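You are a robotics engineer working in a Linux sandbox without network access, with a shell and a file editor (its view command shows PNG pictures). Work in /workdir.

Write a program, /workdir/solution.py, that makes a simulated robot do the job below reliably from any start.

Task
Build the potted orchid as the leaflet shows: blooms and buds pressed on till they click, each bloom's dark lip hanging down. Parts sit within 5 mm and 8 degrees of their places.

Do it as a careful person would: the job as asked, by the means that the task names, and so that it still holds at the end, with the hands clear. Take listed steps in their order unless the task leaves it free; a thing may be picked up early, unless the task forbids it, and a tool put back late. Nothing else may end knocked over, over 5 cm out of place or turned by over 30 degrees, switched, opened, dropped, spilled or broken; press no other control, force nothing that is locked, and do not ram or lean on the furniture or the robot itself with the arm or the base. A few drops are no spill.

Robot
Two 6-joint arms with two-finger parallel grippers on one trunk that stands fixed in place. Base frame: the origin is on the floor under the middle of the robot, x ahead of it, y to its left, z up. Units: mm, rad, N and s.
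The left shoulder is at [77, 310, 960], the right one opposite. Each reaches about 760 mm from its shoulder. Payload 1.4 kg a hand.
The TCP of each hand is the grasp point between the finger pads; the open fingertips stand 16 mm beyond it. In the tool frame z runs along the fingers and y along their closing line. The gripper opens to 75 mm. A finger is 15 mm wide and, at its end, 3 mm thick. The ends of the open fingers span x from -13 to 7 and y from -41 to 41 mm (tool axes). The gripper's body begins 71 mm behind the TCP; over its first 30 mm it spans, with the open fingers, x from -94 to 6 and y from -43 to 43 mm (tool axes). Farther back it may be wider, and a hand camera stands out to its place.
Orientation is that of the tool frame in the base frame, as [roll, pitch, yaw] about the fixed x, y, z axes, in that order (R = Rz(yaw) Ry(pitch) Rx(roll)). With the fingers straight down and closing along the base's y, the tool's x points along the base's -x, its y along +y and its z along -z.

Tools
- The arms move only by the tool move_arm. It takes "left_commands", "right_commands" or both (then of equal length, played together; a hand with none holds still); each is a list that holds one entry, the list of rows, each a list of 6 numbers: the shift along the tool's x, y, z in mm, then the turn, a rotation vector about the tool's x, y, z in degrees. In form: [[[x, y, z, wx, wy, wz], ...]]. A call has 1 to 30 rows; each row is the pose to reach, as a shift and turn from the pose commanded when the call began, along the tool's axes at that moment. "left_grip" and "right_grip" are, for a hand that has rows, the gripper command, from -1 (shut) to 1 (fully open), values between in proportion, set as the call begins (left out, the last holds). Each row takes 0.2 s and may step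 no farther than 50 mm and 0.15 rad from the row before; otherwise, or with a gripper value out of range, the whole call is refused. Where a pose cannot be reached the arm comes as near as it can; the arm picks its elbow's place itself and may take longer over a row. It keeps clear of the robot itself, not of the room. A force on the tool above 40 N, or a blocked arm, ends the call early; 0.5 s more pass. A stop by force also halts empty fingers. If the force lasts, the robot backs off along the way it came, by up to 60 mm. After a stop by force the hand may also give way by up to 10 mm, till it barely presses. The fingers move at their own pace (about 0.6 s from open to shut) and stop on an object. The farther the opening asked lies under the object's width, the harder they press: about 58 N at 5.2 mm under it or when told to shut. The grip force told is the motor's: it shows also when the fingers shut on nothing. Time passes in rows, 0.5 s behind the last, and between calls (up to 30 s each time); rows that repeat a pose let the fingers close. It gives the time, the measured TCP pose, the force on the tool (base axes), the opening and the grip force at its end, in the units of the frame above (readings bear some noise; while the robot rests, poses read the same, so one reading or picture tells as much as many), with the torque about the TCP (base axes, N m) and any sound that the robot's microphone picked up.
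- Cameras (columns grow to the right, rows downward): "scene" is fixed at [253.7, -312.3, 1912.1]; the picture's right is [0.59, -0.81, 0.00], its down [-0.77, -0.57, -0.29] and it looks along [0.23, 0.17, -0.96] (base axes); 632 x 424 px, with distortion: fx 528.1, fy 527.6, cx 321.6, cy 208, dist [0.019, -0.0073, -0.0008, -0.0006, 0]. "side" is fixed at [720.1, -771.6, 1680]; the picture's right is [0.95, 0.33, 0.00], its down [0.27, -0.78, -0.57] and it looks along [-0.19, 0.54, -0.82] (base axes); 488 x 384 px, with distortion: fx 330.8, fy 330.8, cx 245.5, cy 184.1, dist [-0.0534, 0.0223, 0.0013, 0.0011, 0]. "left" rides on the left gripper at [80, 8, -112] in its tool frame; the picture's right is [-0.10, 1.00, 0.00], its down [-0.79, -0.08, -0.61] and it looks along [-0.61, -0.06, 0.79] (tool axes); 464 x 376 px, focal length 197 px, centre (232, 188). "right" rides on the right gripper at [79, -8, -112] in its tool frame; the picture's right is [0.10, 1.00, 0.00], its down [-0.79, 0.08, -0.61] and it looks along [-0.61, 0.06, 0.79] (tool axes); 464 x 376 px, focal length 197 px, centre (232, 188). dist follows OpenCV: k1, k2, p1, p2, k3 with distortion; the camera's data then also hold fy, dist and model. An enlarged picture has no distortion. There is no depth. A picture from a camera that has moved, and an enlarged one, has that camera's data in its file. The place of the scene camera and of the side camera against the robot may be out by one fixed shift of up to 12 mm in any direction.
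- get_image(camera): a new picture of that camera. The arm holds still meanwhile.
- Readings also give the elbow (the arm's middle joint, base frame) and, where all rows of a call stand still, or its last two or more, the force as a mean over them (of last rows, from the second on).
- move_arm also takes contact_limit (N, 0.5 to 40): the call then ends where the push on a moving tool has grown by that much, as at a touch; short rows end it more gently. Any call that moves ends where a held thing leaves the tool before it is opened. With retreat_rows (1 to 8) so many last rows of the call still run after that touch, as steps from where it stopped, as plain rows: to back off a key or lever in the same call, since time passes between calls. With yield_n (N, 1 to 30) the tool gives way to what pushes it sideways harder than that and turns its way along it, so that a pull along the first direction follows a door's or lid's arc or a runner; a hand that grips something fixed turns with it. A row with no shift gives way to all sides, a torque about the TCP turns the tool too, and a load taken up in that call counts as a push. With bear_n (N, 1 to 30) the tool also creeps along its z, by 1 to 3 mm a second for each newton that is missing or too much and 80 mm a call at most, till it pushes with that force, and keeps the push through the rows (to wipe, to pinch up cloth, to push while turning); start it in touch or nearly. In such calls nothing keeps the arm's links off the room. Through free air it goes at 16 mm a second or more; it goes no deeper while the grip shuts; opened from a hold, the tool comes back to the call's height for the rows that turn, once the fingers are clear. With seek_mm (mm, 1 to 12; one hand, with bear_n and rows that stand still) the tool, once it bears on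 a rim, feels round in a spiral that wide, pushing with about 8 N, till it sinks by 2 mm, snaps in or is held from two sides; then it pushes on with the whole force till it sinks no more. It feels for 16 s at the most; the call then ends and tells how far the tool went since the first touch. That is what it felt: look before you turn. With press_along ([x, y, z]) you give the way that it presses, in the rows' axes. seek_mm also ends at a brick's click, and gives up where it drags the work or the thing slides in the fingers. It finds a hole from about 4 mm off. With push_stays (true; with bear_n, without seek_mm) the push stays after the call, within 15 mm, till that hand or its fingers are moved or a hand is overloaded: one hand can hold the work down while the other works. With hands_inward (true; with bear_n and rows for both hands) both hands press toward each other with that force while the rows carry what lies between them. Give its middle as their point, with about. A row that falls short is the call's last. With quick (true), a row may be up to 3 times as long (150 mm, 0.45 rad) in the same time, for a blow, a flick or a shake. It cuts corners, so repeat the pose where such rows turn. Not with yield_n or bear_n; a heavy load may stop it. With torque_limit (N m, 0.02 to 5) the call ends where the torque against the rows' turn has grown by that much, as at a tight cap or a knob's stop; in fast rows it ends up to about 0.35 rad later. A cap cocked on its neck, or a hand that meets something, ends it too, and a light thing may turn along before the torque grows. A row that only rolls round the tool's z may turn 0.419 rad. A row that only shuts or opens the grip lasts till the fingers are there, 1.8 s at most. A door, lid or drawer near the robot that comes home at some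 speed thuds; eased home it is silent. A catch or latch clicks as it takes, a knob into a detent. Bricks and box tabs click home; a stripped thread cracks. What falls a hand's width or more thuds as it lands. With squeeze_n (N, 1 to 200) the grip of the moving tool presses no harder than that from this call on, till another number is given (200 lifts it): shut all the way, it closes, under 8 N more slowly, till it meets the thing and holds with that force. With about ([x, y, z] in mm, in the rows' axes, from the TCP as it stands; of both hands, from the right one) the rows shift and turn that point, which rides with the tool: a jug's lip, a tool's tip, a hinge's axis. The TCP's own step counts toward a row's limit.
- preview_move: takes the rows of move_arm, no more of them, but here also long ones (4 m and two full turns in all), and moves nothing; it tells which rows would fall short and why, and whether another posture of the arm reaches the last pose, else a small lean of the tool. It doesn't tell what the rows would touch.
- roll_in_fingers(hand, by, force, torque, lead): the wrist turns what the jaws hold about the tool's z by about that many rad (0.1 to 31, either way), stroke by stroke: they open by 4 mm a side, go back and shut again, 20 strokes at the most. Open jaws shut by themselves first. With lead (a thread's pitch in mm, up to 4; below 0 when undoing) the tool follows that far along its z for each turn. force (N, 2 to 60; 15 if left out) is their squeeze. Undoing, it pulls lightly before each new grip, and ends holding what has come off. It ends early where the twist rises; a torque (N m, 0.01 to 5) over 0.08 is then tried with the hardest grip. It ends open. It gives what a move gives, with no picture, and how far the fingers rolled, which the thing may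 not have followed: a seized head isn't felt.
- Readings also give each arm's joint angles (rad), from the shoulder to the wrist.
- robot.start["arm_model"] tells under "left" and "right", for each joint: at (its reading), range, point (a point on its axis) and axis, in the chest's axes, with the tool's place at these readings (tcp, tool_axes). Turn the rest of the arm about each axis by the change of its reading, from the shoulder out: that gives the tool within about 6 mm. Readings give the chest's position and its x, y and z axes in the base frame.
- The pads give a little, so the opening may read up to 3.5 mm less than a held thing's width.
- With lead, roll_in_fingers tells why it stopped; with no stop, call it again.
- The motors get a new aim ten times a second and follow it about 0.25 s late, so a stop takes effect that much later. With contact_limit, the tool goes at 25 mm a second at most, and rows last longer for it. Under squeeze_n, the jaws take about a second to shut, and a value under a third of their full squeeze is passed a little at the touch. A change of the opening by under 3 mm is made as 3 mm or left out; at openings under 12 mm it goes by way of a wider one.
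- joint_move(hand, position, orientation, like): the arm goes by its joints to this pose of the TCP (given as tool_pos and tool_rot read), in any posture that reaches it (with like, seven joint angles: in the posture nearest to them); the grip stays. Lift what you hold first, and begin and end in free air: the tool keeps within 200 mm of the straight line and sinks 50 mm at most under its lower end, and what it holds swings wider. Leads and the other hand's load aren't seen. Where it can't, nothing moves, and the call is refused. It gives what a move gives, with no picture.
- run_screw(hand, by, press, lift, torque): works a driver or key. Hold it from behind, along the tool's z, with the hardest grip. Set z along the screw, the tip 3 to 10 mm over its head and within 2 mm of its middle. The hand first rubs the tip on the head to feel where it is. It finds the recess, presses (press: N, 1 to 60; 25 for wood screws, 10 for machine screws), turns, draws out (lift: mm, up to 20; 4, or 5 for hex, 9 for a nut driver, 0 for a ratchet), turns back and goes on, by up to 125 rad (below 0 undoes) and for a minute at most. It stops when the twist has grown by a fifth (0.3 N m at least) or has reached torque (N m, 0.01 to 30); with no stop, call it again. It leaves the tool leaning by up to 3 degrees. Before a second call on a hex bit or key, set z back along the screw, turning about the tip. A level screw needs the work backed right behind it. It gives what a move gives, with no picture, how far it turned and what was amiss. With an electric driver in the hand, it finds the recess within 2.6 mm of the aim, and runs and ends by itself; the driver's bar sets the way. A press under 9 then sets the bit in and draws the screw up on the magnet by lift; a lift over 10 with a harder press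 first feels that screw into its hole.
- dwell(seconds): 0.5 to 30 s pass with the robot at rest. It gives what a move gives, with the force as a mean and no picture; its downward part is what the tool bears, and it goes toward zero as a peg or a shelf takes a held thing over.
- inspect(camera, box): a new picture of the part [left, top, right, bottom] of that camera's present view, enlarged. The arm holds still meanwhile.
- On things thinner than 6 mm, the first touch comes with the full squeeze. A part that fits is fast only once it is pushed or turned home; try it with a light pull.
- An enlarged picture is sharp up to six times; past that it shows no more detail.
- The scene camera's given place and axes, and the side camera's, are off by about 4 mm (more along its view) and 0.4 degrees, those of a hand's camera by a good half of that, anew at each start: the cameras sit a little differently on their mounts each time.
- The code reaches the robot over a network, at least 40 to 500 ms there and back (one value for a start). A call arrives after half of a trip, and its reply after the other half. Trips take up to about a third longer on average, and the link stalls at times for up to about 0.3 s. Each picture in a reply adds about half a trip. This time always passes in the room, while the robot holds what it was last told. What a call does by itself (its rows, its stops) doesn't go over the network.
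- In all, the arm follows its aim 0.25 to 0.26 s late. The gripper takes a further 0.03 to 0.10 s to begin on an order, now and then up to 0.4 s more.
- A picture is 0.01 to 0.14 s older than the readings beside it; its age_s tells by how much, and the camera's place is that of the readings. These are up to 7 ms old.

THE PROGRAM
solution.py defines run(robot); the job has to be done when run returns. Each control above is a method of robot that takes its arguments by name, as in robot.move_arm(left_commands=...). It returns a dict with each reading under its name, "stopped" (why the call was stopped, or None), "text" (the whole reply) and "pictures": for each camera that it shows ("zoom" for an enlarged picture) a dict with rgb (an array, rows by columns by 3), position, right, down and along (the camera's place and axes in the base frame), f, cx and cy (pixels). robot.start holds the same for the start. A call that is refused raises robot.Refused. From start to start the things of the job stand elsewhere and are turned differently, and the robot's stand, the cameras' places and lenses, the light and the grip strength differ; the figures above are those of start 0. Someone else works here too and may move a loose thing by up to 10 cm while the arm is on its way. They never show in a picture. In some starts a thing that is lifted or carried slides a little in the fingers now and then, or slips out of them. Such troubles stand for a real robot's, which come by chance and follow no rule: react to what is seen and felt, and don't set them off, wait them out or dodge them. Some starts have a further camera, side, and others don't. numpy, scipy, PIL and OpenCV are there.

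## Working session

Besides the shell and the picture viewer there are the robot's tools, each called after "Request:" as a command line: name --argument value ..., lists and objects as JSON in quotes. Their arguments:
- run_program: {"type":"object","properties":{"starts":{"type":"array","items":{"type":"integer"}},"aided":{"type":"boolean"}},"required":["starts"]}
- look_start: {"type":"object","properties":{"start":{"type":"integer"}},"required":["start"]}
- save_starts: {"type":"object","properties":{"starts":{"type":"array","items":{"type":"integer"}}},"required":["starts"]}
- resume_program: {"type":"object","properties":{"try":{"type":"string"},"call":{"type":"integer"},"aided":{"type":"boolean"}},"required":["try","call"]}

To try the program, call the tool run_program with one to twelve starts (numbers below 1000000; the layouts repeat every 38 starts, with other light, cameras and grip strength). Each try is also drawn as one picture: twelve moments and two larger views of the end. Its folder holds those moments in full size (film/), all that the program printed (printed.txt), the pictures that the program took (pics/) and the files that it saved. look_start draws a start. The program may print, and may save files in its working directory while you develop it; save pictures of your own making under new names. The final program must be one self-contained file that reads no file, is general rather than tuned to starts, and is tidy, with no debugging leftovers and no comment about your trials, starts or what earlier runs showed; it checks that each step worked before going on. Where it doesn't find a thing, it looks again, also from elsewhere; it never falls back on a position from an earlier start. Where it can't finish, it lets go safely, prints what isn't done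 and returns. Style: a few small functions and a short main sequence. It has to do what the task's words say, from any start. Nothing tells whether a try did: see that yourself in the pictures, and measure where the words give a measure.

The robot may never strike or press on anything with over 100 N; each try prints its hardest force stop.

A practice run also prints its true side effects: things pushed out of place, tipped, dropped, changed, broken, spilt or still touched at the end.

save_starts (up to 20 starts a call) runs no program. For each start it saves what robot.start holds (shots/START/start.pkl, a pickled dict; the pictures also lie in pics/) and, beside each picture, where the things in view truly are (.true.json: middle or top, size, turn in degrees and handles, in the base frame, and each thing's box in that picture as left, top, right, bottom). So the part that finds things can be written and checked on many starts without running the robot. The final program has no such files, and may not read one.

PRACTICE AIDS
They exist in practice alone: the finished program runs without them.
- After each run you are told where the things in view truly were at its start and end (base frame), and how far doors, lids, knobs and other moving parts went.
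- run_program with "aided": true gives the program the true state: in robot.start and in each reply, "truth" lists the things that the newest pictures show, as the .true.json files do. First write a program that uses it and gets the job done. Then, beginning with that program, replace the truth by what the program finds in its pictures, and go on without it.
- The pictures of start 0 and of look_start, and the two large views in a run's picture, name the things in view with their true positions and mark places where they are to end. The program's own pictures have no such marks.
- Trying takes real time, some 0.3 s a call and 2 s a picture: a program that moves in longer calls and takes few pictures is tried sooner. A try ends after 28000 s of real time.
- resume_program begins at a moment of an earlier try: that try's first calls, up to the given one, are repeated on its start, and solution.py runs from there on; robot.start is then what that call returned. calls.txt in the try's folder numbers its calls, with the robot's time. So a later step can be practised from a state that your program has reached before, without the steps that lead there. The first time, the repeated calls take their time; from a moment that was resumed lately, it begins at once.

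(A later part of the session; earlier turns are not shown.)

```bash
cd /workdir; cat dev/src/j_hand.py
```

```text
# ---------------------------------------------------------------- taking things and laying them down

EMPTY = 2.0  # mm of opening under which the fingers hold nothing
GRIP_FORCES = {"bloom": 20, "bud": 25, "long leaf": 35, "short leaf": 35, "tall spike": 45, "short spike": 45}


def come_in(arm, P):
    """Bring the fingers from their back-off to the tool pose P."""
    arm.approach(P @ shift(z=-20), -12 * P[:3, 2], 1.3, 10 * Z, 3)
    arm.enter(P, P[:3, 2])


def grasp(cell, arm, thing, k):
    """Shut the fingers on a thing with one of its grasps."""
    grasps = grasps_of(thing.kind)
    P = thing.T @ grasps.T[k]
    arm.grip(grasps.opening[k])
    cell.go(arm, arm.joints(P @ shift(z=-BACK_OFF)))
    come_in(arm, P)
    arm.tried.append((thing.kind, k))
    if gap(arm.T, P)[0] < 6:
        arm.grip(0, GRIP_FORCES[thing.kind])
    if arm.width < EMPTY or not -7 < arm.width - grasps.width[k] < 5:
        arm.grip(grasps.opening[k])
        arm.back_off(BACK_OFF)
        raise Trouble(f"the fingers missed a {thing.kind}")
    arm.take(thing)
    thing.local = shift(y=-apply(thing.local, apply(grasps.T[k], 9 * Z))[1]) @ thing.local


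def check_hold(cell, arm):
    """See how the thing lies in the hand, or that it is gone."""
    thing, local = arm.held, arm.held.local
    if arm.width < EMPTY:
        arm.let_go(20)
        cell.forget(thing)
        raise Trouble(f"a {thing.kind} isn't in the hand")
    views = close_views(cell, [arm], thing, apply(arm.T, 12 * Z), min(thing.model.radius + 18, 70))
    for pivot in 0, -70, 70, -140, 140:
        thing.local = pivoted(Y, pivot) @ local
        if locate(cell, [thing], views):
            return
    thing.local = local


def pick_up(cell, thing, goal, relayed=False):
    """Lift a thing with a grasp that suits a goal. Return the arm, or None if a close look shows that there is no such grasp."""
    kind, (cost, arm, k) = thing.kind, best_grasp(cell, thing, goal, relayed=relayed)
    if cost < np.inf:
        thing = examine(cell, arm, thing, thing.T @ grasps_of(kind).T[k])
        if not thing:
            raise Trouble(f"a {kind} isn't where it was")
        cost, arm, k = best_grasp(cell, thing, goal, [arm], relayed)
    if cost == np.inf:
        return None
    grasp(cell, arm, thing, k)
    arm.straight(shift(*LIFT) @ arm.aim, 5.0)
    check_hold(cell, arm)
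    return arm


def hand_over(cell, giver, goal):
    """Pass the held thing to the other hand, which takes it so that it can go to a goal. Return that arm."""
    thing, taker, grasps = giver.held, cell.other(giver), grasps_of(giver.held.kind)
    T, k = find_meeting(cell, giver, goal)
    cell.go(giver, giver.joints(T))
    check_hold(cell, giver)
    cell.go(taker, taker.joints(thing.T @ grasps.T[k] @ shift(z=-BACK_OFF)))
    if not look(cell, [taker, giver], [thing], apply(thing.T @ grasps.T[k], 9 * Z), min(thing.model.radius + 18, 70)):
        raise Trouble(f"the {taker.side} camera doesn't see the {thing.kind} in the other hand")
    grasp(cell, taker, thing, k)
    giver.let_go(giver.width + 15, taker)
    giver.back_off(BACK_OFF)
    check_hold(cell, taker)
    return taker


def release(cell, arm, base=None):
    """Open as far as there is room, and draw back."""
    openings = np.maximum(arm.width + np.array([20, 16, 11]), 14)
    room = cell.space().clearance(carry(np.tile(arm.T, (3, 1, 1)), hand_balls(openings)), 2, False)
    arm.let_go(openings[room.argmax()], base)
    arm.back_off(BACK_OFF)


def lay_down(cell, arm, T):
    """Lay the held thing down at a pose, or as near above it as the hand can go."""
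    cell.go(arm, arm.joints(shift(*LIFT) @ T @ inv(arm.held.local)))
    check_hold(cell, arm)
    P = T @ inv(arm.held.local)
    balls = carry(P[None], hand_balls(arm.width + 12))[0]
    sunk = (ground(cell.things, balls[:, :3]) + balls[:, 3] - balls[:, 2]).max()
    arm.enter(shift(z=max(sunk, 0) + 0.5) @ P, -Z)
    release(cell, arm)


def move_aside(cell, thing, stopover):
    if stopover is None:
        raise Trouble(f"no hand gets hold of a {thing.kind}")
    arm = pick_up(cell, thing, stopover)
    if arm:
        lay_down(cell, arm, stopover.poses[0])


def fetch(cell, kind, goal):
    """Take a loose thing of a kind so that it can go to a goal, and return the arm."""
    for detours in range(5):
        thing, way = choose_way(cell, cell.loose(kind) or sweep(cell, kind), goal, DETOUR * (1 + 2 * detours))
        if way not in (DIRECT, RELAYED):
            move_aside(cell, thing, way)
        elif arm := pick_up(cell, thing, goal, way is RELAYED):
            return hand_over(cell, arm, goal) if way is RELAYED else arm
    raise Trouble(f"no grasp takes a {kind} to its place")


# ---------------------------------------------------------------- moving the pot

POT_GRIPS = [(shift(z=SOIL - 5) @ turn(Z, yaw) @ turn(Y, 180 - tilt) @ shift(-1, 0, -15), 53.5 if yaw % 180 else 65.5)
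             for yaw in range(0, 360, 90) for tilt in range(-5, 46, 10)]  # fingertips in two opposite slots, and their opening


def clear_away(cell, place, track):
    """Move aside what lies in the pot's track, or without a track, what would be out of reach beside the plant."""
    plant = finished_plant(place)
    for thing in [t for t in cell.things if t.loose]:
        last = max(i for i, seat in enumerate(SEATS) if seat.kind == thing.kind)
        future = plant[:last + 1]
        for _ in range(3):
            later = Station(thing.T, LIFT, cell.space(without=[thing], more=future))
            if len(track):
                if not in_track(thing, track):
                    break
            elif easiest(cell.arms, thing.kind, later) < np.inf:
                break
            move_aside(cell, thing, find_stopover(cell, thing, seat_station(cell, SEATS[last], future), track, future)[1])


def choose_pot_grip(cell, path):
    """The arm, grip and opening that take the pot farthest along a path, and that part of the path."""
    space, options = cell.space(without=[cell.pot]), []
    for arm in cell.arms:
        for grip, opening in POT_GRIPS:
            poses = np.r_[[shift(z=30) @ cell.pot.T, cell.pot.T], path] @ grip
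            margin = np.where(space.room(arm, poses, opening) > 8, arm.kin.inverse(poses)[1], 0)
            n = np.r_[margin > 0.08, False].argmin()
            options.append((n + margin[:n].min(initial=1), arm, grip, opening, path[:max(n - 2, 0)]))
    _, arm, grip, opening, stretch = max(options, key=lambda option: option[0])
    if not len(stretch):
        raise Trouble("no hand can move the pot")
    return arm, grip, opening, stretch


def sight_soil(cell, arms):
    if not look(cell, arms, [cell.pot], apply(cell.pot.T, SOIL * Z), 70):
        raise Trouble("the pot isn't where it was")


def drag_pot(cell, path):
    """Hook the fingertips into two slots, and slide the pot along a path as far as that grip allows."""
    pot = cell.pot
    arm, grip, opening, path = choose_pot_grip(cell, path)
    cell.park(cell.other(arm))
    arm.grip(opening)
    cell.go(arm, arm.joints(shift(z=28) @ pot.T @ grip))
    for height in 14, 9:
        sight_soil(cell, [arm])
        arm.approach(shift(z=height) @ pot.T @ grip, 10 * Z, 0.8, 15 * Z, 3)
    try:
        arm.enter(pot.T @ grip, -Z)
        arm.grip(0, 40)
        if abs(arm.width - opening + 3.5) > 2.5:
            raise Trouble("the fingertips missed the pot's slots")
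        held = inv(arm.T) @ pot.T
        arm.follow(arm.joints(shift(z=pot.T[2, 3] - TABLE + 2) @ path @ inv(held)))
        for _ in range(5):
            pot.T = upright(arm.T @ held, 7)
            sight_soil(cell, [arm])
            held, behind = inv(arm.T) @ pot.T, twist(inv(pot.T) @ path[-1]) * [1, 1, 0, 0, 0, 1]
            if np.hypot(*behind[:2]) < 3 and abs(behind[5]) < 0.025:
                break
            arm.straight(pot.T @ untwist(0.9 * behind) @ inv(pot.T) @ arm.aim, 3.0)
    finally:
        arm.straight(arm.T)
        arm.grip(opening)
        arm.straight(shift(z=35) @ arm.aim, 5.0)
    sight_soil(cell, [arm])


def place_pot(cell):
    """Bring the pot to where both hands can work on the whole plant."""
    place = choose_pot_place(cell)
    clear_away(cell, place, pot_track(cell.pot.T, place))
    for _ in range(5):
        if np.less(gap(upright(cell.pot.T), place), (7, 3)).all():
            return
        drag_pot(cell, pot_path(upright(cell.pot.T), place))
    raise Trouble("the pot doesn't get to its place")


# ---------------------------------------------------------------- putting parts in

def mouth(seat, base):
    """The frame at which a part first meets its seat; z is the way out."""
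    return base.T @ shift(*seat.T[:3, 3] + seat.depth * Z)


def watch_seat(cell, arm, seat, elsewhere=False):
    M = mouth(seat, cell.one(seat.base))
    heights, slant = ([4, 22], 0.6) if seat.base == "pot" else ([-6, 7], 0.15)
    return watch(cell, arm, apply(M, box([-4, 4], [-4, 4], heights)), M[:3, 2], slant, elsewhere)


def bring_pot_along(pot, spike, before):
    """Put a change of a spike's pose in the pot down to the pot, as far as the play in its slot doesn't explain it."""
    T, root, yaw = spike.T, SPIKE_DEPTH * Y, np.degrees(np.arctan2(-spike.local[1, 2], -spike.local[0, 2]))
    turned = pot.T @ turn(Z, yaw - np.clip(yaw, -4.5, 4.5))
    pot.T = shift(*apply(T, root) - apply(turned @ before, root)) @ turned
    spike.T = T


def sight_seat(cell, arms, seat, thing):
    """Locate a part and what takes it; tell whether both are seen."""
    base = cell.one(seat.base)
    if base is cell.pot:
        return look(cell, arms, [base, thing], (mouth(seat, base)[:3, 3] + thing.T[:3, 3]) / 2 + 12 * Z, 75)
    before = base.local
    seen = look(cell, arms, [base, thing], (mouth(seat, base)[:3, 3] + thing.middle) / 2, 48)
    bring_pot_along(cell.pot, base, before)
    return seen


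def sight_held(cell, arms, seat):
    """Locate the held part and what takes it; the other camera moves if it has to."""
    for second_try in False, True:
        if (not second_try or watch_seat(cell, arms[-1], seat, True)) and sight_seat(cell, arms, seat, arms[0].held):
            return
    raise Trouble(f"the {seat.kind} isn't seen at its seat")


def choose_variant(cell, arm, seat, goal):
    """The way round in which the held part goes into its seat most easily, or None if it lies badly in the hand."""
    base, space, to_tool = cell.one(seat.base), cell.space(), inv(arm.held.local)
    poses = [base.T @ shift(z=height) @ seat.variants @ to_tool for height in (seat.slack, seat.depth + HOVER)]
    room = np.minimum(*[space.room(arm, T, arm.width + 11, enough=8) for T in poses])
    cost = np.minimum(strain(arm, poses[0]), 2) + np.minimum(goal.crowding(arm, goal.poses @ to_tool, np.full(len(room), arm.width + 10)), 4)
    merit = np.where(room > -3, room - 2 * cost - travel(arm.kin.inverse(poses[1])[0], arm.q) / 400, -np.inf)
    return seat.variants[merit.argmax()] if room.max() > -3 else None


def nearest_variant(seat, thing, base):
    return min(seat.variants, key=lambda variant: gap(base.T @ variant, thing.T)[1])


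def trial_pose(base, variant, misses):
    """A part's seated pose; after misses, one that is a little aside, each time another way."""
    return base.T @ shift(*turn(Z, 137 * misses)[:3, 0] * min(0.4 * misses, 1.6)) @ variant


def work_in(cell, arms, seat, variant):
    """Work the held part into its seat by short pushes, looking after each. Where it catches, try again a little aside."""
    arm, thing, base, firm = arms[0], arms[0].held, cell.one(seat.base), seat.base == "pot"
    last, stuck, pushes, misses, hindered, hover = np.inf, 0, 0, 0, 0, 5 if firm else 2
    for _ in range(36):
        across, along, degrees = seat.offset(thing, base)
        stuck, last, inside_by = stuck + 1 if along > last - 0.7 else 0, along, seat.depth - along
        way, goal, to_tool = base.T[:3, 2], trial_pose(base, variant, misses), inv(thing.local)
        aside = np.cross(way, np.cross(thing.T[:3, 3] - goal[:3, 3], way))
        astray = np.linalg.norm(aside)
        if along < seat.slack and across < (5 if firm else 3) and degrees < 4.5 + stuck or inside_by > 15 and stuck > 2:
            return
        if firm and inside_by > 5.5 and across < 5:
            goal[:3, 3] = apply(thing.T, variant[2, :3] * inside_by / 2) - way * (inside_by / 2 + min(along + 3, 14))
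            arm.wiggle(goal @ to_tool, -way, 1.2, min(3.0 * stuck + 2, 12))
        elif pushes < (5 if firm and inside_by > 1.5 else 3) and inside_by > -4 - hover and astray < (3 if pushes else 1.5 + 0.5 * firm) and degrees < 4 + pushes:
            step = 4.5 + (0 if firm else 1.5 * pushes) - min(inside_by, 0)
            force = min(4.0 * pushes, 12) if firm and inside_by > -0.7 else 0
            arm.wiggle(shift(*way * max(along - step, -1 - 2 * stuck)) @ goal @ to_tool, -way, 1.2 + 0.3 * pushes, force)
            pushes += 1
        else:
            misses, pushes, last = misses + (pushes > 0), 0, np.inf
            if inside_by > -1:
                arm.relax()
                arm.straight(shift(*way * (inside_by + 12) + (0 if firm else aside / max(astray / 2, 1))) @ arm.aim, 2.5)
            else:
                goal = shift(*way * (seat.depth + hover)) @ trial_pose(base, variant, misses)
                hindered += arm.approach(goal @ to_tool, 10 * way, 0.7 + 0.6 * firm, thing.local[:3, 3], 3) > 3 + firm
        if hindered > 3 or misses > 6:
            break
        sight_held(cell, arms, seat)
    raise Trouble(f"the {seat.kind} doesn't go in")


def ease_off(cell, arms, seat, rest):
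    """Let a spike that was pushed back come forward to its rest pose, and slacken the grip; else it flings the part off."""
    arm, spike = arms[0], cell.one(seat.base)
    for _ in range(5):
        bent = (inv(spike.T @ seat.T) @ rest @ seat.T)[2, 3]
        if bent < 1.5 or seat.offset(arm.held, spike)[1] > 3.1:
            break
        arm.straight(shift(*spike.T[:3, 2] * np.clip(bent / 2, 1.5, 3)) @ arm.aim, 0.6)
        sight_held(cell, arms, seat)
    arm.slacken()


def bring(cell, seat):
    """Fetch a part and hold it before its seat. Return the arm."""
    goal = seat_station(cell, seat, cell.plant)
    arm = fetch(cell, seat.kind, goal)
    if choose_variant(cell, arm, seat, goal) is None:
        arm = hand_over(cell, arm, goal)
    variant = choose_variant(cell, arm, seat, goal)
    if variant is None:
        raise Trouble(f"the {seat.kind} lies badly in the hand")
    cell.go(arm, arm.joints(cell.one(seat.base).T @ shift(z=seat.depth + HOVER) @ variant @ inv(arm.held.local)))
    return arm


def put_in(cell, arm, seat):
    """Work the part that a hand holds at its seat in while the other camera watches, press it home and let go. Return the arms that see it."""
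    thing, base, helper = arm.held, cell.one(seat.base), cell.other(arm)
    arms, variant = [arm, helper], nearest_variant(seat, thing, base)
    try:
        if not watch_seat(cell, helper, seat):
            raise Trouble(f"the {helper.side} camera can't watch the {seat.kind} go in")
        sight_held(cell, arms, seat)
        rest = base.T
        work_in(cell, arms, seat, variant)
        if seat.base != "pot":
            for effort in range(3):
                with contextlib.suppress(Trouble):
                    if not thing.clicked:
                        pinch(cell, seat, thing, effort)
            if not thing.clicked:
                ease_off(cell, arms, seat, rest)
    except Trouble:
        arm.straight(shift(*base.T[:3, 2] * max(seat.depth + HOVER - seat.offset(thing, base)[1], 0)) @ arm.aim)
        raise
    arm.relax()
    release(cell, arm, base)
    thing.local[:2, 3] = seat.T[:2, 3]
    if thing.clicked:
        thing.local = variant.copy()
    cell.seated[seat] = thing
    return arms if base is cell.pot else [arm]


def check_seat(cell, arms, seat):
    """How far a part is out of its seat (along, degrees), seen from where some cameras are or else from elsewhere; None if it isn't there."""
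    thing = cell.seated[seat]
    nearest = min(cell.arms, key=lambda arm: np.linalg.norm(arm.eye[:3, 3] - thing.middle))
    for arm, elsewhere in (None, False), (nearest, False), (cell.other(nearest), False), (nearest, True):
        if (watch_seat(cell, arm, seat, elsewhere) if arm else arms) and sight_seat(cell, [arm] if arm else arms, seat, thing):
            across, along, degrees = seat.offset(thing, thing.parent)
            if across < 5 and along < seat.depth:
                return along, degrees
        thing.local = nearest_variant(seat, thing, thing.parent)
    return None


def regrip(cell, seat):
    """Take hold of a part that sits askew or short, and work it in again."""
    thing = cell.seated[seat]
    cost, arm, k = best_grasp(cell, thing, None)
    if cost == np.inf:
        raise Trouble(f"no hand gets at the {seat.kind} in its seat")
    grasp(cell, arm, thing, k)
    del cell.seated[seat]
    return put_in(cell, arm, seat)


def aim_pinch(cell, arm, seat, thing, P):
    """A tool pose at a peg, set right by a look. While the other hand holds the part, its own view of things is kept."""
    spike, holder, known = cell.one(seat.base), thing.parent, [(part, part.local) for part in cell.things]
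    on_spike = inv(spike.T) @ P
    thing.attach(spike)
    sight_seat(cell, [arm], seat, thing)
    P, thing.parent = spike.T @ on_spike, holder
    for part, local in known if holder is not spike else ():
        part.local = local
    return P


def pinch(cell, seat, thing, effort=0):
    """Squeeze a bloom or bud onto its peg, harder and harder till it clicks; the other hand may still hold it. Return the arm."""
    spike, opening, free = cell.one(seat.base), pinch_opening(seat.kind), [arm for arm in cell.arms if not arm.held]
    space = cell.space() if thing.parent is spike else cell.space(balls=thing.parent.balls(thing.parent.q)[0], berth=0)
    poses, cost = clear_pinches(cell.table, seat.kind, spike.T @ seat.T, [t for t in cell.plant if t is not thing])
    cost, arm, k = cheapest(free, lambda arm: rank_pinches(arm, seat.kind, poses, cost + effort * cell.rng.random(len(cost)), space))
    if cost == np.inf:
        raise Trouble(f"no hand gets to pinch the {seat.kind}")
    arm.setbacks.append(arm.joints(poses[k]))
    arm.grip(opening)
    cell.go(arm, arm.joints(poses[k] @ shift(z=-BACK_OFF)))
    start, arm.heard = arm.aim, ""
    try:
        come_in(arm, aim_pinch(cell, arm, seat, thing, poses[k]))
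        for force in 34, 45, 58:
            if not thing.clicked:
                arm.grip(0, force)
                thing.clicked = "snap" in arm.heard
    finally:
        arm.grip(opening)
        arm.straight(start, 7.0)
    return [arm]
```

```bash
cd /workdir; cat dev/src/k_main.py dev/src/i_look.py
```

```text
# ---------------------------------------------------------------- the job

def prepare(cell):
    for arm in cell.arms:
        arm.follow(paced([arm.q, PARKS[0]]))
    search(cell)


def make_room(cell):
    clear_away(cell, cell.pot.T, np.zeros((0, 3)))


def askew(seat, along, degrees):
    return degrees > 7.5 or along > 3.5 and seat.base == "pot"


def build_step(cell, seat):
    """Put a part into its seat, and see to it till it is home and straight."""
    arms = [] if seat in cell.seated else put_in(cell, bring(cell, seat), seat)
    for effort in range(5):
        thing, offset = cell.seated[seat], check_seat(cell, arms, seat)
        if offset is None and not thing.clicked:
            cell.forget(thing)
            raise Trouble(f"the {seat.kind} isn't in its seat")
        if offset and askew(seat, *offset):
            arms = regrip(cell, seat)
        elif seat.base != "pot" and not thing.clicked and (effort < 2 or offset[0] > 1.2):
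            arms = pinch(cell, seat, thing, effort)
        else:
            cell.done.add(seat)
            return
    raise Trouble(f"the {seat.kind} doesn't sit right")


def build(cell):
    """Do the steps that are still open, in the leaflet's order. Of the long leaves, the one toward the table's middle comes first."""
    for seat in (SEATS[1::-1] if cell.pot.T[1, 3] > 0 else SEATS[:2]) + SEATS[2:]:
        if seat not in cell.done and any(part.kind == seat.base for part in cell.plant):
            attempt(cell, build_step, seat)


def review(cell):
    """Look at every part once more; one that has shifted since it was put in counts as not done."""
    for seat in [seat for seat in SEATS if seat in cell.done]:
        offset = check_seat(cell, [], seat)
        if offset and askew(seat, *offset):
            cell.done.remove(seat)


def free_hands(cell):
    """Fold back the empty arms, and lay down what the others hold."""
    for arm in sorted(cell.arms, key=lambda arm: arm.held is not None):
        with contextlib.suppress(Trouble):
            if arm.held:
                check_hold(cell, arm)
                lay_down(cell, arm, find_spare_place(cell, arm))
            cell.park(arm)
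    if any(arm.held for arm in cell.arms):
        raise Trouble("a hand finds no way to lay down what it holds")


def withdraw(cell):
    free_hands(cell)
    for arm in cell.arms:
        cell.park(arm)


def attempt(cell, step, *details, tries=8):
    """Do a step; if it goes wrong, see where things are now and start it afresh, another way. Tell whether it was done."""
    for arm in cell.arms:
        arm.setbacks, arm.tried = [], []
    for i in range(tries):
        try:
            if i or any(arm.held for arm in cell.arms):
                free_hands(cell)
                search(cell)
            step(cell, *details)
            return True
        except (Trouble, ValueError, cell.robot.Refused) as trouble:
            print(f"{step.__name__}: {trouble}")
            for arm in cell.arms:
                arm.setbacks.append(arm.q)
    return False


def run(robot):
    cell = Cell(robot)
    if attempt(cell, prepare) and attempt(cell, calibrate):
        attempt(cell, place_pot)
        attempt(cell, make_room, tries=2)
        build(cell)
        attempt(cell, review, tries=2)
        build(cell)
    attempt(cell, withdraw)
    undone = [f"{seat.kind} on the {seat.base}" for seat in SEATS if seat not in cell.done]
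    print("Not done: " + ", ".join(undone) if undone else "The orchid is built.")


# ---------------------------------------------------------------- looking closely

SURE, SEEN = 0.7, 0.42  # shares of a thing's outline that a picture has to bear out
STAND_OFF = 70.0
PIVOTS = (Y, -15), (Y, 15), (Y, -32), (Y, 32), (X, -20), (X, 20)  # ways in which a thing may have turned between the pads


def coarse(view, factor):
    small = copy.copy(view)
    size = (view.shape[1] // factor, view.shape[0] // factor)
    whole = np.s_[:size[1] * factor, :size[0] * factor]
    small.rgb = cv2.resize(view.rgb[whole], size, interpolation=cv2.INTER_AREA)
    small.depth = cv2.resize(view.depth[whole], size, interpolation=cv2.INTER_NEAREST)
    small.f, small.centre, small.shape = view.f / factor, (view.centre + 0.5) / factor - 0.5, size[::-1]
    small.maps, small.blur = {}, 0.5
    return small


def refine(estimates):
    """Fit from coarse to fine."""
    sharp = [e.views for e in estimates]
    for e in estimates:
        e.views = [coarse(view, int(np.clip(round(view.scale(apply(e.T, e.model.middle)) / 1.6), 1, 6))) for view in e.views]
    fit(estimates, (10, 7, 4))
    moved = [view.camera for view in estimates[0].views]
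    for e, views in zip(estimates, sharp):
        e.views = views
    return fit(estimates, (8, 5, 4, 3), moved)


def sighted_pose(cell, views, thing):
    """A thing's pose shifted to where some views show it together with all that sits on it."""
    axes = np.concatenate([view.camera[:3, :2].T for view in views])
    shifts = np.concatenate([sighted_shift(view, cell.shapes(thing)) for view in views])
    return shift(*np.linalg.solve(axes.T @ axes + 0.05 * np.eye(3), axes.T @ shifts)) @ thing.T


def other_guesses(cell, views, thing):
    """Poses worth trying for a thing that isn't quite where it was expected."""
    view = cell.masked(views[0], thing)
    T = slide(view, thing.model, thing.T, 25)
    rolled = [T @ turn(Z, roll) for roll in range(30, 360, 30) if thing.kind == "bloom"]
    if isinstance(thing.parent, Arm):
        return [T] + rolled + [slide(view, thing.model, thing.parent.T @ pivoted(*pivot) @ thing.local, 18) for pivot in PIVOTS]
    if thing.kind in STEMS and thing.parent:
        outward = np.sign(STEMS[thing.kind][-1, 0])
        swung = [thing.T @ turn(Y, outward * yaw) @ turn(X, -tilt) for yaw, tilt in ((3.5, 0), (-3.5, 0), (1, 2), (-1, -2), (4, 3))]
        return [T, sighted_pose(cell, views, thing)] + swung
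    if not thing.loose:
        return [T, sighted_pose(cell, views, thing)] + rolled
    slid = apply(T, thing.model.middle)
    resting = guesses(view, [thing.kind], thing.middle, 30)[:4] if thing.kind not in STEMS else []
    return ([shift(*view.at_height(view.project(slid), thing.middle[2]) - slid) @ T]
            + [along_sight(view, kind, U, cell.things) for _, kind, U in resting])


def locate(cell, things, views):
    """Set the poses of things, bases first, from some views; tell whether they show them. The pot may be hidden by what sits in it."""
    found = refine(cell.estimates(things, views))
    if min(e.share for e in found) < SURE:
        starts = []
        for thing, first in zip(things, found):
            poses = other_guesses(cell, views, thing) if first.share < SURE else []
            others = [refine(cell.estimates([thing], views, [T]))[0] for T in poses]
            starts.append(max([first] + others, key=lambda e: e.share + 0.08 * (e is first)))
        if starts != found:
            found = refine(cell.estimates(things, views, [e.T for e in starts]))
    for thing, e in zip(things, found):
        if any(part.share > SEEN for part in found if e in (part, part.base)):
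            thing.T = e.T
    return all(e.share > SEEN or thing.kind == "pot" and len(things) > 1 for thing, e in zip(things, found))


def close_views(cell, arms, thing, point, radius):
    """Views that show things as the first arm has to reach them. A second camera tells how they lie to each other.

    As the arms don't quite agree, it takes its bearings from the first hand if that holds something, else from a thing.
    """
    first = arms[0]
    marks = [(gripper_model(first.width), first.T), *cell.shapes(first.held)] if first.held else cell.shapes(thing)
    views = [cell.photo(arm, point, radius, () if arm is first else marks) for arm in arms]
    for view, doubt in zip(views, (0.2, 2)):
        view.doubt = view.doubt * doubt
    return views


def look(cell, arms, things, point, radius):
    return locate(cell, things, close_views(cell, arms, things[0], point, radius))


def patches(cell, view, kind):
    """A view without the known things that look like a kind, and points on the lines of sight to what is left of its colour."""
    view, colour = view.copy(), MODELS[kind].colours[0]
    for thing in cell.things:
        if thing.kind in ("bloom", "leaflet") or thing.kind in RESTS and kind != "bloom":
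            view.hide(thing.model, thing.T, 4 * view.scale(thing.middle))
    return view, [point for area, point, _ in blobs(view, colour, cell.table)[:4] if area > SEARCH[colour][0] / 2]


def find_stray(cell, kind, views):
    """Add a thing that two views show where none is known, however it lies. Return it, if there is one."""
    (first, ones), (second, others) = (patches(cell, view, kind) for view in views)
    eyes, radius = [view.camera[:3, 3] for view in views], MODELS[kind].radius
    for one, other in itertools.product(ones, others):
        rays = unit([one - eyes[0], eyes[1] - other])
        lengths, miss = np.linalg.lstsq(rays.T, eyes[1] - eyes[0], rcond=None)[:2]
        thing = Thing(kind, shift(*eyes[0] + lengths[0] * rays[0] - MODELS[kind].middle))
        if miss.sum() < (radius / 2 + 3) ** 2 and -radius / 2 < thing.middle[2] - TABLE < 250:
            poses = [T for view in (first, second) for _, _, T in guesses(view, [kind], thing.middle, radius / 2 + 5, ANY_WAY)[:6]]
            found = max((refine(cell.estimates([thing], views, [T]))[0] for T in poses), key=lambda e: e.share)
            thing.T, alike = found.T, [t for t in cell.things if t.model.colours == thing.model.colours]
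            if found.share > 0.48 and all(np.linalg.norm(t.middle - thing.middle) > radius / 2 for t in alike):
                cell.things.append(thing)
                return thing
    return None


def examine(cell, arm, thing, P):
    """Locate a loose thing from aside and then from short of the tool pose P. Return it as it is found, if it is there."""
    space, last = cell.space(), P @ shift(-8, 0, -STAND_OFF)
    focus = apply(P, 9 * Z) if thing.kind in STEMS else thing.middle
    qs, sights = cell.viewpoints(arm, focus, (15, 0, 110), space)
    if not len(qs):
        raise Trouble(f"the {arm.side} camera can't get near a {thing.kind}")
    if space.room(arm, last[None], arm.width)[0] > 10 and past_robot((last @ arm.mount)[:3, 3], focus):
        end, sight = arm.joints(last), unit(focus - (last @ arm.mount)[:3, 3])
    else:
        k = (travel(qs, arm.joints(P)) + 1000 * (sights[:, 2] > -0.6)).argmin()
        end, sight = qs[k], sights[k]
    cost = 0.3 * travel(qs, arm.q) + travel(qs, end) + 3000 * np.maximum(sights @ sight - 0.83, 0) + 2000 * np.maximum(sights[:, 2] + 0.6, 0)
    views = []
    for q in qs[cost.argmin()], end:
        cell.go(arm, q)
        views.insert(0, cell.photo(arm, focus, min(thing.model.radius + 18, 85)))
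    if not locate(cell, [thing], views):
        cell.forget(thing)
        cell.missed.append(thing)
        thing = find_stray(cell, thing.kind, views)
    return thing


def visible(eyes, points, balls):
    """The share of the points that each eye sees past the balls."""
    rays = eyes[:, None] - points
    offsets = balls[:, :3] - points[:, None]
    along = np.einsum("epk,pbk->epb", unit(rays), offsets)
    blocked = (along > 6) & (along < np.linalg.norm(rays, axis=2)[..., None]) & (np.sum(offsets ** 2, 2) - along ** 2 < (balls[:, 3] + 1) ** 2)
    return 1 - blocked.any(2).mean(1)


def watch(cell, arm, points, axis, slant, elsewhere=False):
    """Bring a camera to where it sees some points past the other hand, at about that cosine to an axis. Tell if it got there."""
    worker, focus = cell.other(arm), points.mean(0)
    near = [t for t in cell.plant if np.linalg.norm(t.middle - focus) < t.model.radius + 80]
    balls = np.concatenate([worker.balls(worker.q)[0]] + [thing_balls(t.model, t.T, 2.5) for t in near])
    greens = np.concatenate([thing_balls(t.model, t.T, 3) for t in cell.plant if t.kind != "bloom"])
    moves = [0 * Z, -35 * axis, -30 * axis - BACK_OFF * worker.T[:3, 2]] if worker.held else [0 * Z]
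    space, options = cell.space(balls=np.concatenate([worker.balls(worker.q, load=worker.load)[0] + [*move, 0] for move in moves]), berth=18), []
    for ahead in (90, 170, 280):
        qs, sights = cell.viewpoints(arm, focus, (15, 0, ahead), space, 20)
        steep, alike, same = (np.abs(sights @ unit(v)) for v in (axis, focus - worker.eye[:3, 3], focus - arm.eye[:3, 3]))
        askew = 1 - (unit(sights - np.outer(sights @ axis, axis)) @ worker.T[:3, 1]) ** 2
        moved = 2 * same ** 8 if elsewhere else travel(qs, arm.q) / 1500
        options += zip(ahead / 250 + 3 * (steep - slant) ** 2 + alike ** 4 + askew ** 2 * bool(worker.held) + moved, qs)
    options = sorted(options, key=lambda option: option[0])[:240]
    if not options:
        return False
    cost, qs = (np.array(v) for v in zip(*options))
    eyes = (arm.kin.chain(qs)[0] @ arm.mount)[:, :3, 3]
    for weight, places, obstacles in (4, eyes, balls), (1.5, 3 * focus - 2 * eyes, greens):
        cost -= weight * np.concatenate([visible(part, points, obstacles) for part in np.array_split(places, len(eyes) // 20 + 1)])
    for q in qs[np.argsort(cost)[:12:5]]:
        with contextlib.suppress(Trouble):
            cell.go(arm, q, yields=False)
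            return True
    return False


def search(cell):
    """Fold the arms back and find anew what lies on the table. What isn't seen is taken to lie where it was."""
    unseen = None
    for which in range(len(PARKS)):
        for arm in cell.arms:
            cell.park(arm, which)
        if unseen is None:
            unseen = [t for t in cell.things if t.loose or t.kind == "pot" and not cell.seated]
            cell.things = [t for t in cell.things if t not in unseen]
        cell.survey()
        if all(len(cell.all(kind)) == n for kind, n in COUNTS.items() if not unseen or kind not in FIXTURES):
            break
    for thing in unseen:
        alike = cell.all(thing.kind)
        if len(alike) < COUNTS[thing.kind] and all(np.linalg.norm(t.middle - thing.middle) > 30 for t in alike):
            cell.things.append(thing)


def look_down(cell, spot, shunned=Z):
    """A wide view of a spot on the table, from above but not along a shunned line of sight; None if no camera gets there."""
    arm = cell.arms[int(spot[1] < 0)]
    qs, sights = cell.viewpoints(arm, spot, (70, 0, 230), cell.space(), 30)
    if not len(qs):
        return None
    cost = sights[:, 2] + 5 * np.maximum(sights @ shunned - 0.87, 0) + travel(qs, arm.q) / 5000 + cell.rng.random(len(qs)) / 5
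    cell.go(arm, qs[cost.argmin()])
    return cell.photo(arm, spot, 130)


def sweep(cell, kind):
    """Look over the table with the hands' cameras, from the pot outward, until loose things of a kind turn up."""
    spots = box(cell.table[0, 0] + np.array([80, 250, 420]), np.linspace(cell.table[0, 1] + 90, cell.table[1, 1] - 90, 7), [TABLE])
    for view in filter(None, (look_down(cell, spot) for spot in spots[np.argsort(np.linalg.norm(spots - cell.pot.middle, axis=1))])):
        find_things(view.copy(), cell.things, cell.table)
        for point in patches(cell, view, kind)[1][:2]:
            if not cell.loose(kind) and (second := look_down(cell, point, unit(point - view.camera[:3, 3]))):
                find_stray(cell, kind, [second, view])
        if cell.loose(kind):
            return cell.loose(kind)
    raise Trouble(f"no {kind} is left on the table")
```

```bash
cd /workdir; cat dev/hook.py dev/states.py dev/debug.py dev/build.sh; cat /tmp/v8.py
```

```text
DEPTH=[0]
def brief(a):
    if isinstance(a,Arm): return a.side
    if isinstance(a,Thing): return '%s@%s'%(a.kind,a.middle.round().astype(int))
    if isinstance(a,Seat): return '#%d %s'%(SEATS.index(a),a.kind)
    if isinstance(a,(list,tuple)) and len(a)<4: return '['+','.join(filter(None,map(brief,a)))+']'
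    if isinstance(a,(str,int,bool,np.integer,np.bool_)): return str(a)
    if isinstance(a,float): return '%.1f'%a
    if isinstance(a,np.ndarray) and a.shape==(4,4): return 'T%s'%a[:3,3].round()
    if isinstance(a,Station): return 'S%s'%a.poses[0,:3,3].round()
    return ''
def note(*a): print(' '*DEPTH[0]+'[%d|%d]'%(R[0].n,R[0].last['t']),*a)
def traced(name,result=False):
    f=globals()[name]
    @functools.wraps(f)
    def g(*a,**k):
        note(name,*filter(None,map(brief,a))); DEPTH[0]+=1; c=time.process_time()
        try:
            r=f(*a,**k)
            if result: note('->',brief(r),'cpu %.1f'%(time.process_time()-c))
            return r
        except Trouble as e:
            if not getattr(e,'told',0): note('TROUBLE',e); e.told=1
            raise
        finally: DEPTH[0]-=1
    globals()[name]=g
for _n in 'calibrate place_pot make_room build_step review free_hands search sweep examine grasp check_hold lay_down move_aside drag_pot put_in regrip release hand_over ease_off'.split(): traced(_n)
for _n in 'choose_pot_place find_stopover find_meeting find_spare_place pinch check_seat watch'.split(): traced(_n,True)
_refine=refine; LAST=[None]
def refine(estimates):
    LAST[0]=_refine(estimates); return LAST[0]
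_locate=locate
def locate(cell,things,views):
    before=[t.T for t in things]; name='f%04d'%R[0].n
    if KEEP:
        with open(name+'.pk','wb') as f: _P(f).dump(([(t.kind,t.T,brief(t.parent)) for t in cell.things],[cell.things.index(t) for t in things],[(np.clip(v.rgb*120,0,255).astype(np.uint8),v.f,v.centre,v.camera,v.depth.astype(np.float16),v.doubt) for v in views],[(a.T,a.width) for a in cell.arms]))
    ok=_locate(cell,things,views); es=cell.estimates(things,views)
    last=LAST[0] if len(LAST[0])==len(things) and ok and np.allclose(LAST[0][0].T,things[0].T) else fit(es,(3,))
    save_fit(last,name)
    note('locate',ok,*['%s %.2f %s'%(t.kind,e.share,rel(b,t.T).round(1)) for t,e,b in zip(things,last,before)])
    return ok
KEEP=False
_offset=Seat.offset
def _off(s,thing,base):
    r=_offset(s,thing,base); note('   offset %.1f %.1f %.1fdeg'%r,rel(base.T@s.T,thing.T).round(1)); return r
Seat.offset=_off
_grip=Arm.grip
def _g(s,width,force=200):
    _grip(s,width,force)
    if not width: note('shut',s.side,force,'N width',s.width)
Arm.grip=_g
def _moved(name):
    f=getattr(Arm,name)
    def g(s,T,*a,**k):
        f(s,T,*a,**k); note(name,s.side,a[2:3] if name=='wiggle' else '','miss',(s.T[:3,3]-T[:3,3]).round(1),'%.1fdeg'%gap(s.T,T)[1],'F',R[0].last[s.side+'_contact_force'])
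    setattr(Arm,name,g)
for _n in 'approach wiggle enter'.split(): _moved(_n)
_take=Arm.take
def _t(s,thing):
    _take(s,thing); note('take',s.side,thing.kind,'tcp in thing',inv(thing.local)[:3,3].round(1),'z',inv(thing.local)[:3,2],'y',inv(thing.local)[:3,1],'tilt %.0f'%angle(s.T[:3,2],-Z))
Arm.take=_t
_attempt=attempt
def attempt(cell,step,*details,**k):
    CELL[0]=cell; checkpoint(cell,'c_'+step.__name__+''.join('%02d'%SEATS.index(d) for d in details)+'b'*os.path.exists('c_review.pkl'))
    return _attempt(cell,step,*details,**k)
CELL=[None]
def guarded(f,*a):
    try: f(*a)
    except Exception: print(traceback.format_exc()); say(traceback.format_exc()[-600:])
    say('done',len(CELL[0].done),'troubles',LIMIT['seen'],'calls',R[0].n,'t',R[0].last['t'],'pics',R[0].pics,'cpu',round(time.process_time()),'real',round(time.time()-T00))
_run=run
def run(robot): guarded(_run,Counted(robot))
LIMIT=dict(troubles=10,real=5400,seen=0)
_recover=free_hands
def free_hands(cell):
    LIMIT['seen']+=1
    if LIMIT['seen']>LIMIT['troubles']: checkpoint(cell,'c_end'); raise RuntimeError('too many troubles')
    _recover(cell)
_attempt2=attempt
def attempt(cell,step,*details,**k):
    if time.time()-T00>LIMIT['real']: checkpoint(cell,'c_end'); raise RuntimeError('time')
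    return _attempt2(cell,step,*details,**k)
TRACE=[]
_send=Arm.send
def _s(s,poses,**k):
    try: _send(s,poses,**k)
    finally: TRACE.append((R[0].n,s.side,s.nominal.inverse(np.array(poses))[0].astype(np.float32),s.read,s.width,R[0].last[s.side+'_contact_force']))
Arm.send=_s
_guarded=guarded
def guarded(f,*a):
    _guarded(f,*a); pickle.dump(TRACE,open('trace.pkl','wb'))

# ---- record the inputs of every locate for offline tests
import sys
STATES=[]
_photo=Cell.photo
def _ph(s,arm,point,radius):
    v=_photo(s,arm,point,radius); v.call=R[0].n; v.side=arm and arm.side; v.qs=[(a.read.copy(),a.way.copy(),a.width) for a in s.arms]; return v
Cell.photo=_ph
def record(cell,things,views):
    up=lambda t: t.parent.side if isinstance(t.parent,Arm) else cell.things.index(t.parent) if t.parent in cell.things else None
    f=sys._getframe(); names=[]; seat=None
    while f:
        names.append(f.f_code.co_name); seat=seat or (f.f_locals.get('seat') if isinstance(f.f_locals.get('seat'),Seat) else None); f=f.f_back
    STATES.append(dict(n=R[0].n,things=[(t.kind,t.local.copy(),up(t),t.clicked) for t in cell.things],idx=[cell.things.index(t) for t in things],
        views=[(v.call,v.side,v.doubt.copy(),v.qs) for v in views],arms=[(a.read.copy(),a.way.copy(),a.width) for a in cell.arms],seat=seat and SEATS.index(seat),
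        seated={SEATS.index(s):cell.things.index(t) for s,t in cell.seated.items()},stack=[n for n in names if n not in('g','locate','record','look','guarded','attempt','run')]))
    return STATES[-1]


# ================= dev only
import pickle,time,json,os,traceback
from PIL import Image
np.set_printoptions(precision=2,suppress=True,linewidth=200)
say=print
def print(*a,**k):
    with open('log.txt','a') as f: say(*a,**k,file=f)
class Counted:
    def __init__(s,robot,n=0): s.r=robot; s.n=n; s.start=robot.start; s.Refused=robot.Refused; s.truth=robot.start.get('truth'); s.last=robot.start; s.pics=0; R[0]=s
    def __getattr__(s,name):
        def f(**k):
            r=getattr(s.r,name)(**k); s.n+=1; s.last=r if 't' in r and name!='inspect' else s.last; s.pics+=name=='inspect'
            if r.get('truth') and r['pictures']: s.truth=r['truth']
            for line in r['text'].split('\n'):
                if name!='inspect' and not line.startswith(('t:','left_','right_','chest')) and 'joints allow' not in line and line.strip(): print('  [%d] TXT'%s.n,line[:200])
            return r
        return f
R=[None]
class _P(pickle.Pickler):
    def persistent_id(s,o):
        if isinstance(o,type) and globals().get(o.__name__) is o and not o.__module__.startswith(('scipy','numpy','PIL')): return ('c',o.__name__)
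        if isinstance(o,Counted): return ('r',0)
        if isinstance(o,Model):
            for k,m in MODELS.items():
                if m is o: return ('m',k)
        if isinstance(o,Seat): return ('s',SEATS.index(o))
def checkpoint(cell,name,extra=None):
    cell.extra=extra; cell.n=cell.robot.n; lenses=cell.lenses
    cell.lenses={k:dict(v,rgb=np.zeros((*v['rgb'].shape[:2],0),np.uint8)) for k,v in lenses.items()}
    with open(name+'.pkl','wb') as f: _P(f).dump(cell)
    cell.lenses=lenses
    print('CHECKPOINT',name,'call',cell.n,'t',round(cell.robot.last['t']),'pics',cell.robot.pics,'cpu',round(time.process_time()),'real',round(time.time()-T00))
T00=time.time()
def restore(path,robot=None):
    r=robot and Counted(robot)
    class U(pickle.Unpickler):
        def persistent_load(s,p): return globals()[p[1]] if p[0]=='c' else r if p[0]=='r' else MODELS[p[1]] if p[0]=='m' else SEATS[p[1]]
    cell=U(open(path,'rb')).load()
    if r: r.n=cell.n
    return cell
def overlay(estimates,j):
    view=estimates[0].views[j]; img=np.clip(view.rgb*150,0,255).astype(np.uint8).copy()
    for e,col in zip(estimates,((255,255,0),(0,255,255),(255,0,0))):
        a,n,c=outline(e.views[j],e.model,e.T,4)
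        for x,y in np.round(e.views[j].project(apply(e.T,a))).astype(int):
            if 0<=x<img.shape[1] and 0<=y<img.shape[0]: img[y,x]=col
    cv2.putText(img,' '.join('%.2f'%e.share for e in estimates),(3,14),0,0.5,(255,255,0),1)
    return img
def save_fit(estimates,name):
    ims=[overlay(estimates,j) for j in range(len(estimates[0].views))]; h=max(i.shape[0] for i in ims)
    Image.fromarray(np.concatenate([np.pad(i,((0,h-i.shape[0]),(0,0),(0,0))) for i in ims],1)).save(name+'.jpg',quality=85)
def rel(A,B): return twist(inv(A)@B)*[1,1,1,57.3,57.3,57.3]
def snap(cell,arm,point,radius,name):
    v=cell.photo(arm,point,radius); Image.fromarray(np.clip(v.rgb*150,0,255).astype(np.uint8)).save(name+'.jpg',quality=88); return v
#!/bin/bash
cd /workdir; cat dev/src/*.py > solution.py
if [ -n "$1" ]; then cat dev/debug.py >> solution.py; for f in "$@"; do cat dev/$f.py >> solution.py; done; fi
python -m py_compile solution.py
exec(open('/workdir/dev/common.py').read())
cell=restore('/workdir/runs/040_start1/c_build_step01.pkl'); cell.missed=[]
print(cell.pot.T.round(3), cell.table, [(t.kind,t.middle.round(),np.degrees(np.arctan2(t.T[1,0],t.T[0,0])).round()) for t in cell.things if t.kind in FIXTURES+('leaflet',) or 'leaf' in t.kind])
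for a in cell.arms: a.setbacks=[]; a.tried=[]; print(a.offsets.round(3))
pot=cell.pot.T
for dx in 0,-10,-20:
  for y in -120,-86,-50,-15,30,80:
    T=frame(Z,pot[:3,0],(pot[0,3]+dx,y,TABLE)); pl=finished_plant(T)
    print(dx,y,[ '%.1f'%easiest(cell.arms,s.kind,goal=seat_station(cell,s,pl[:i+1])) for i,s in enumerate(SEATS[:5])],flush=True)
```

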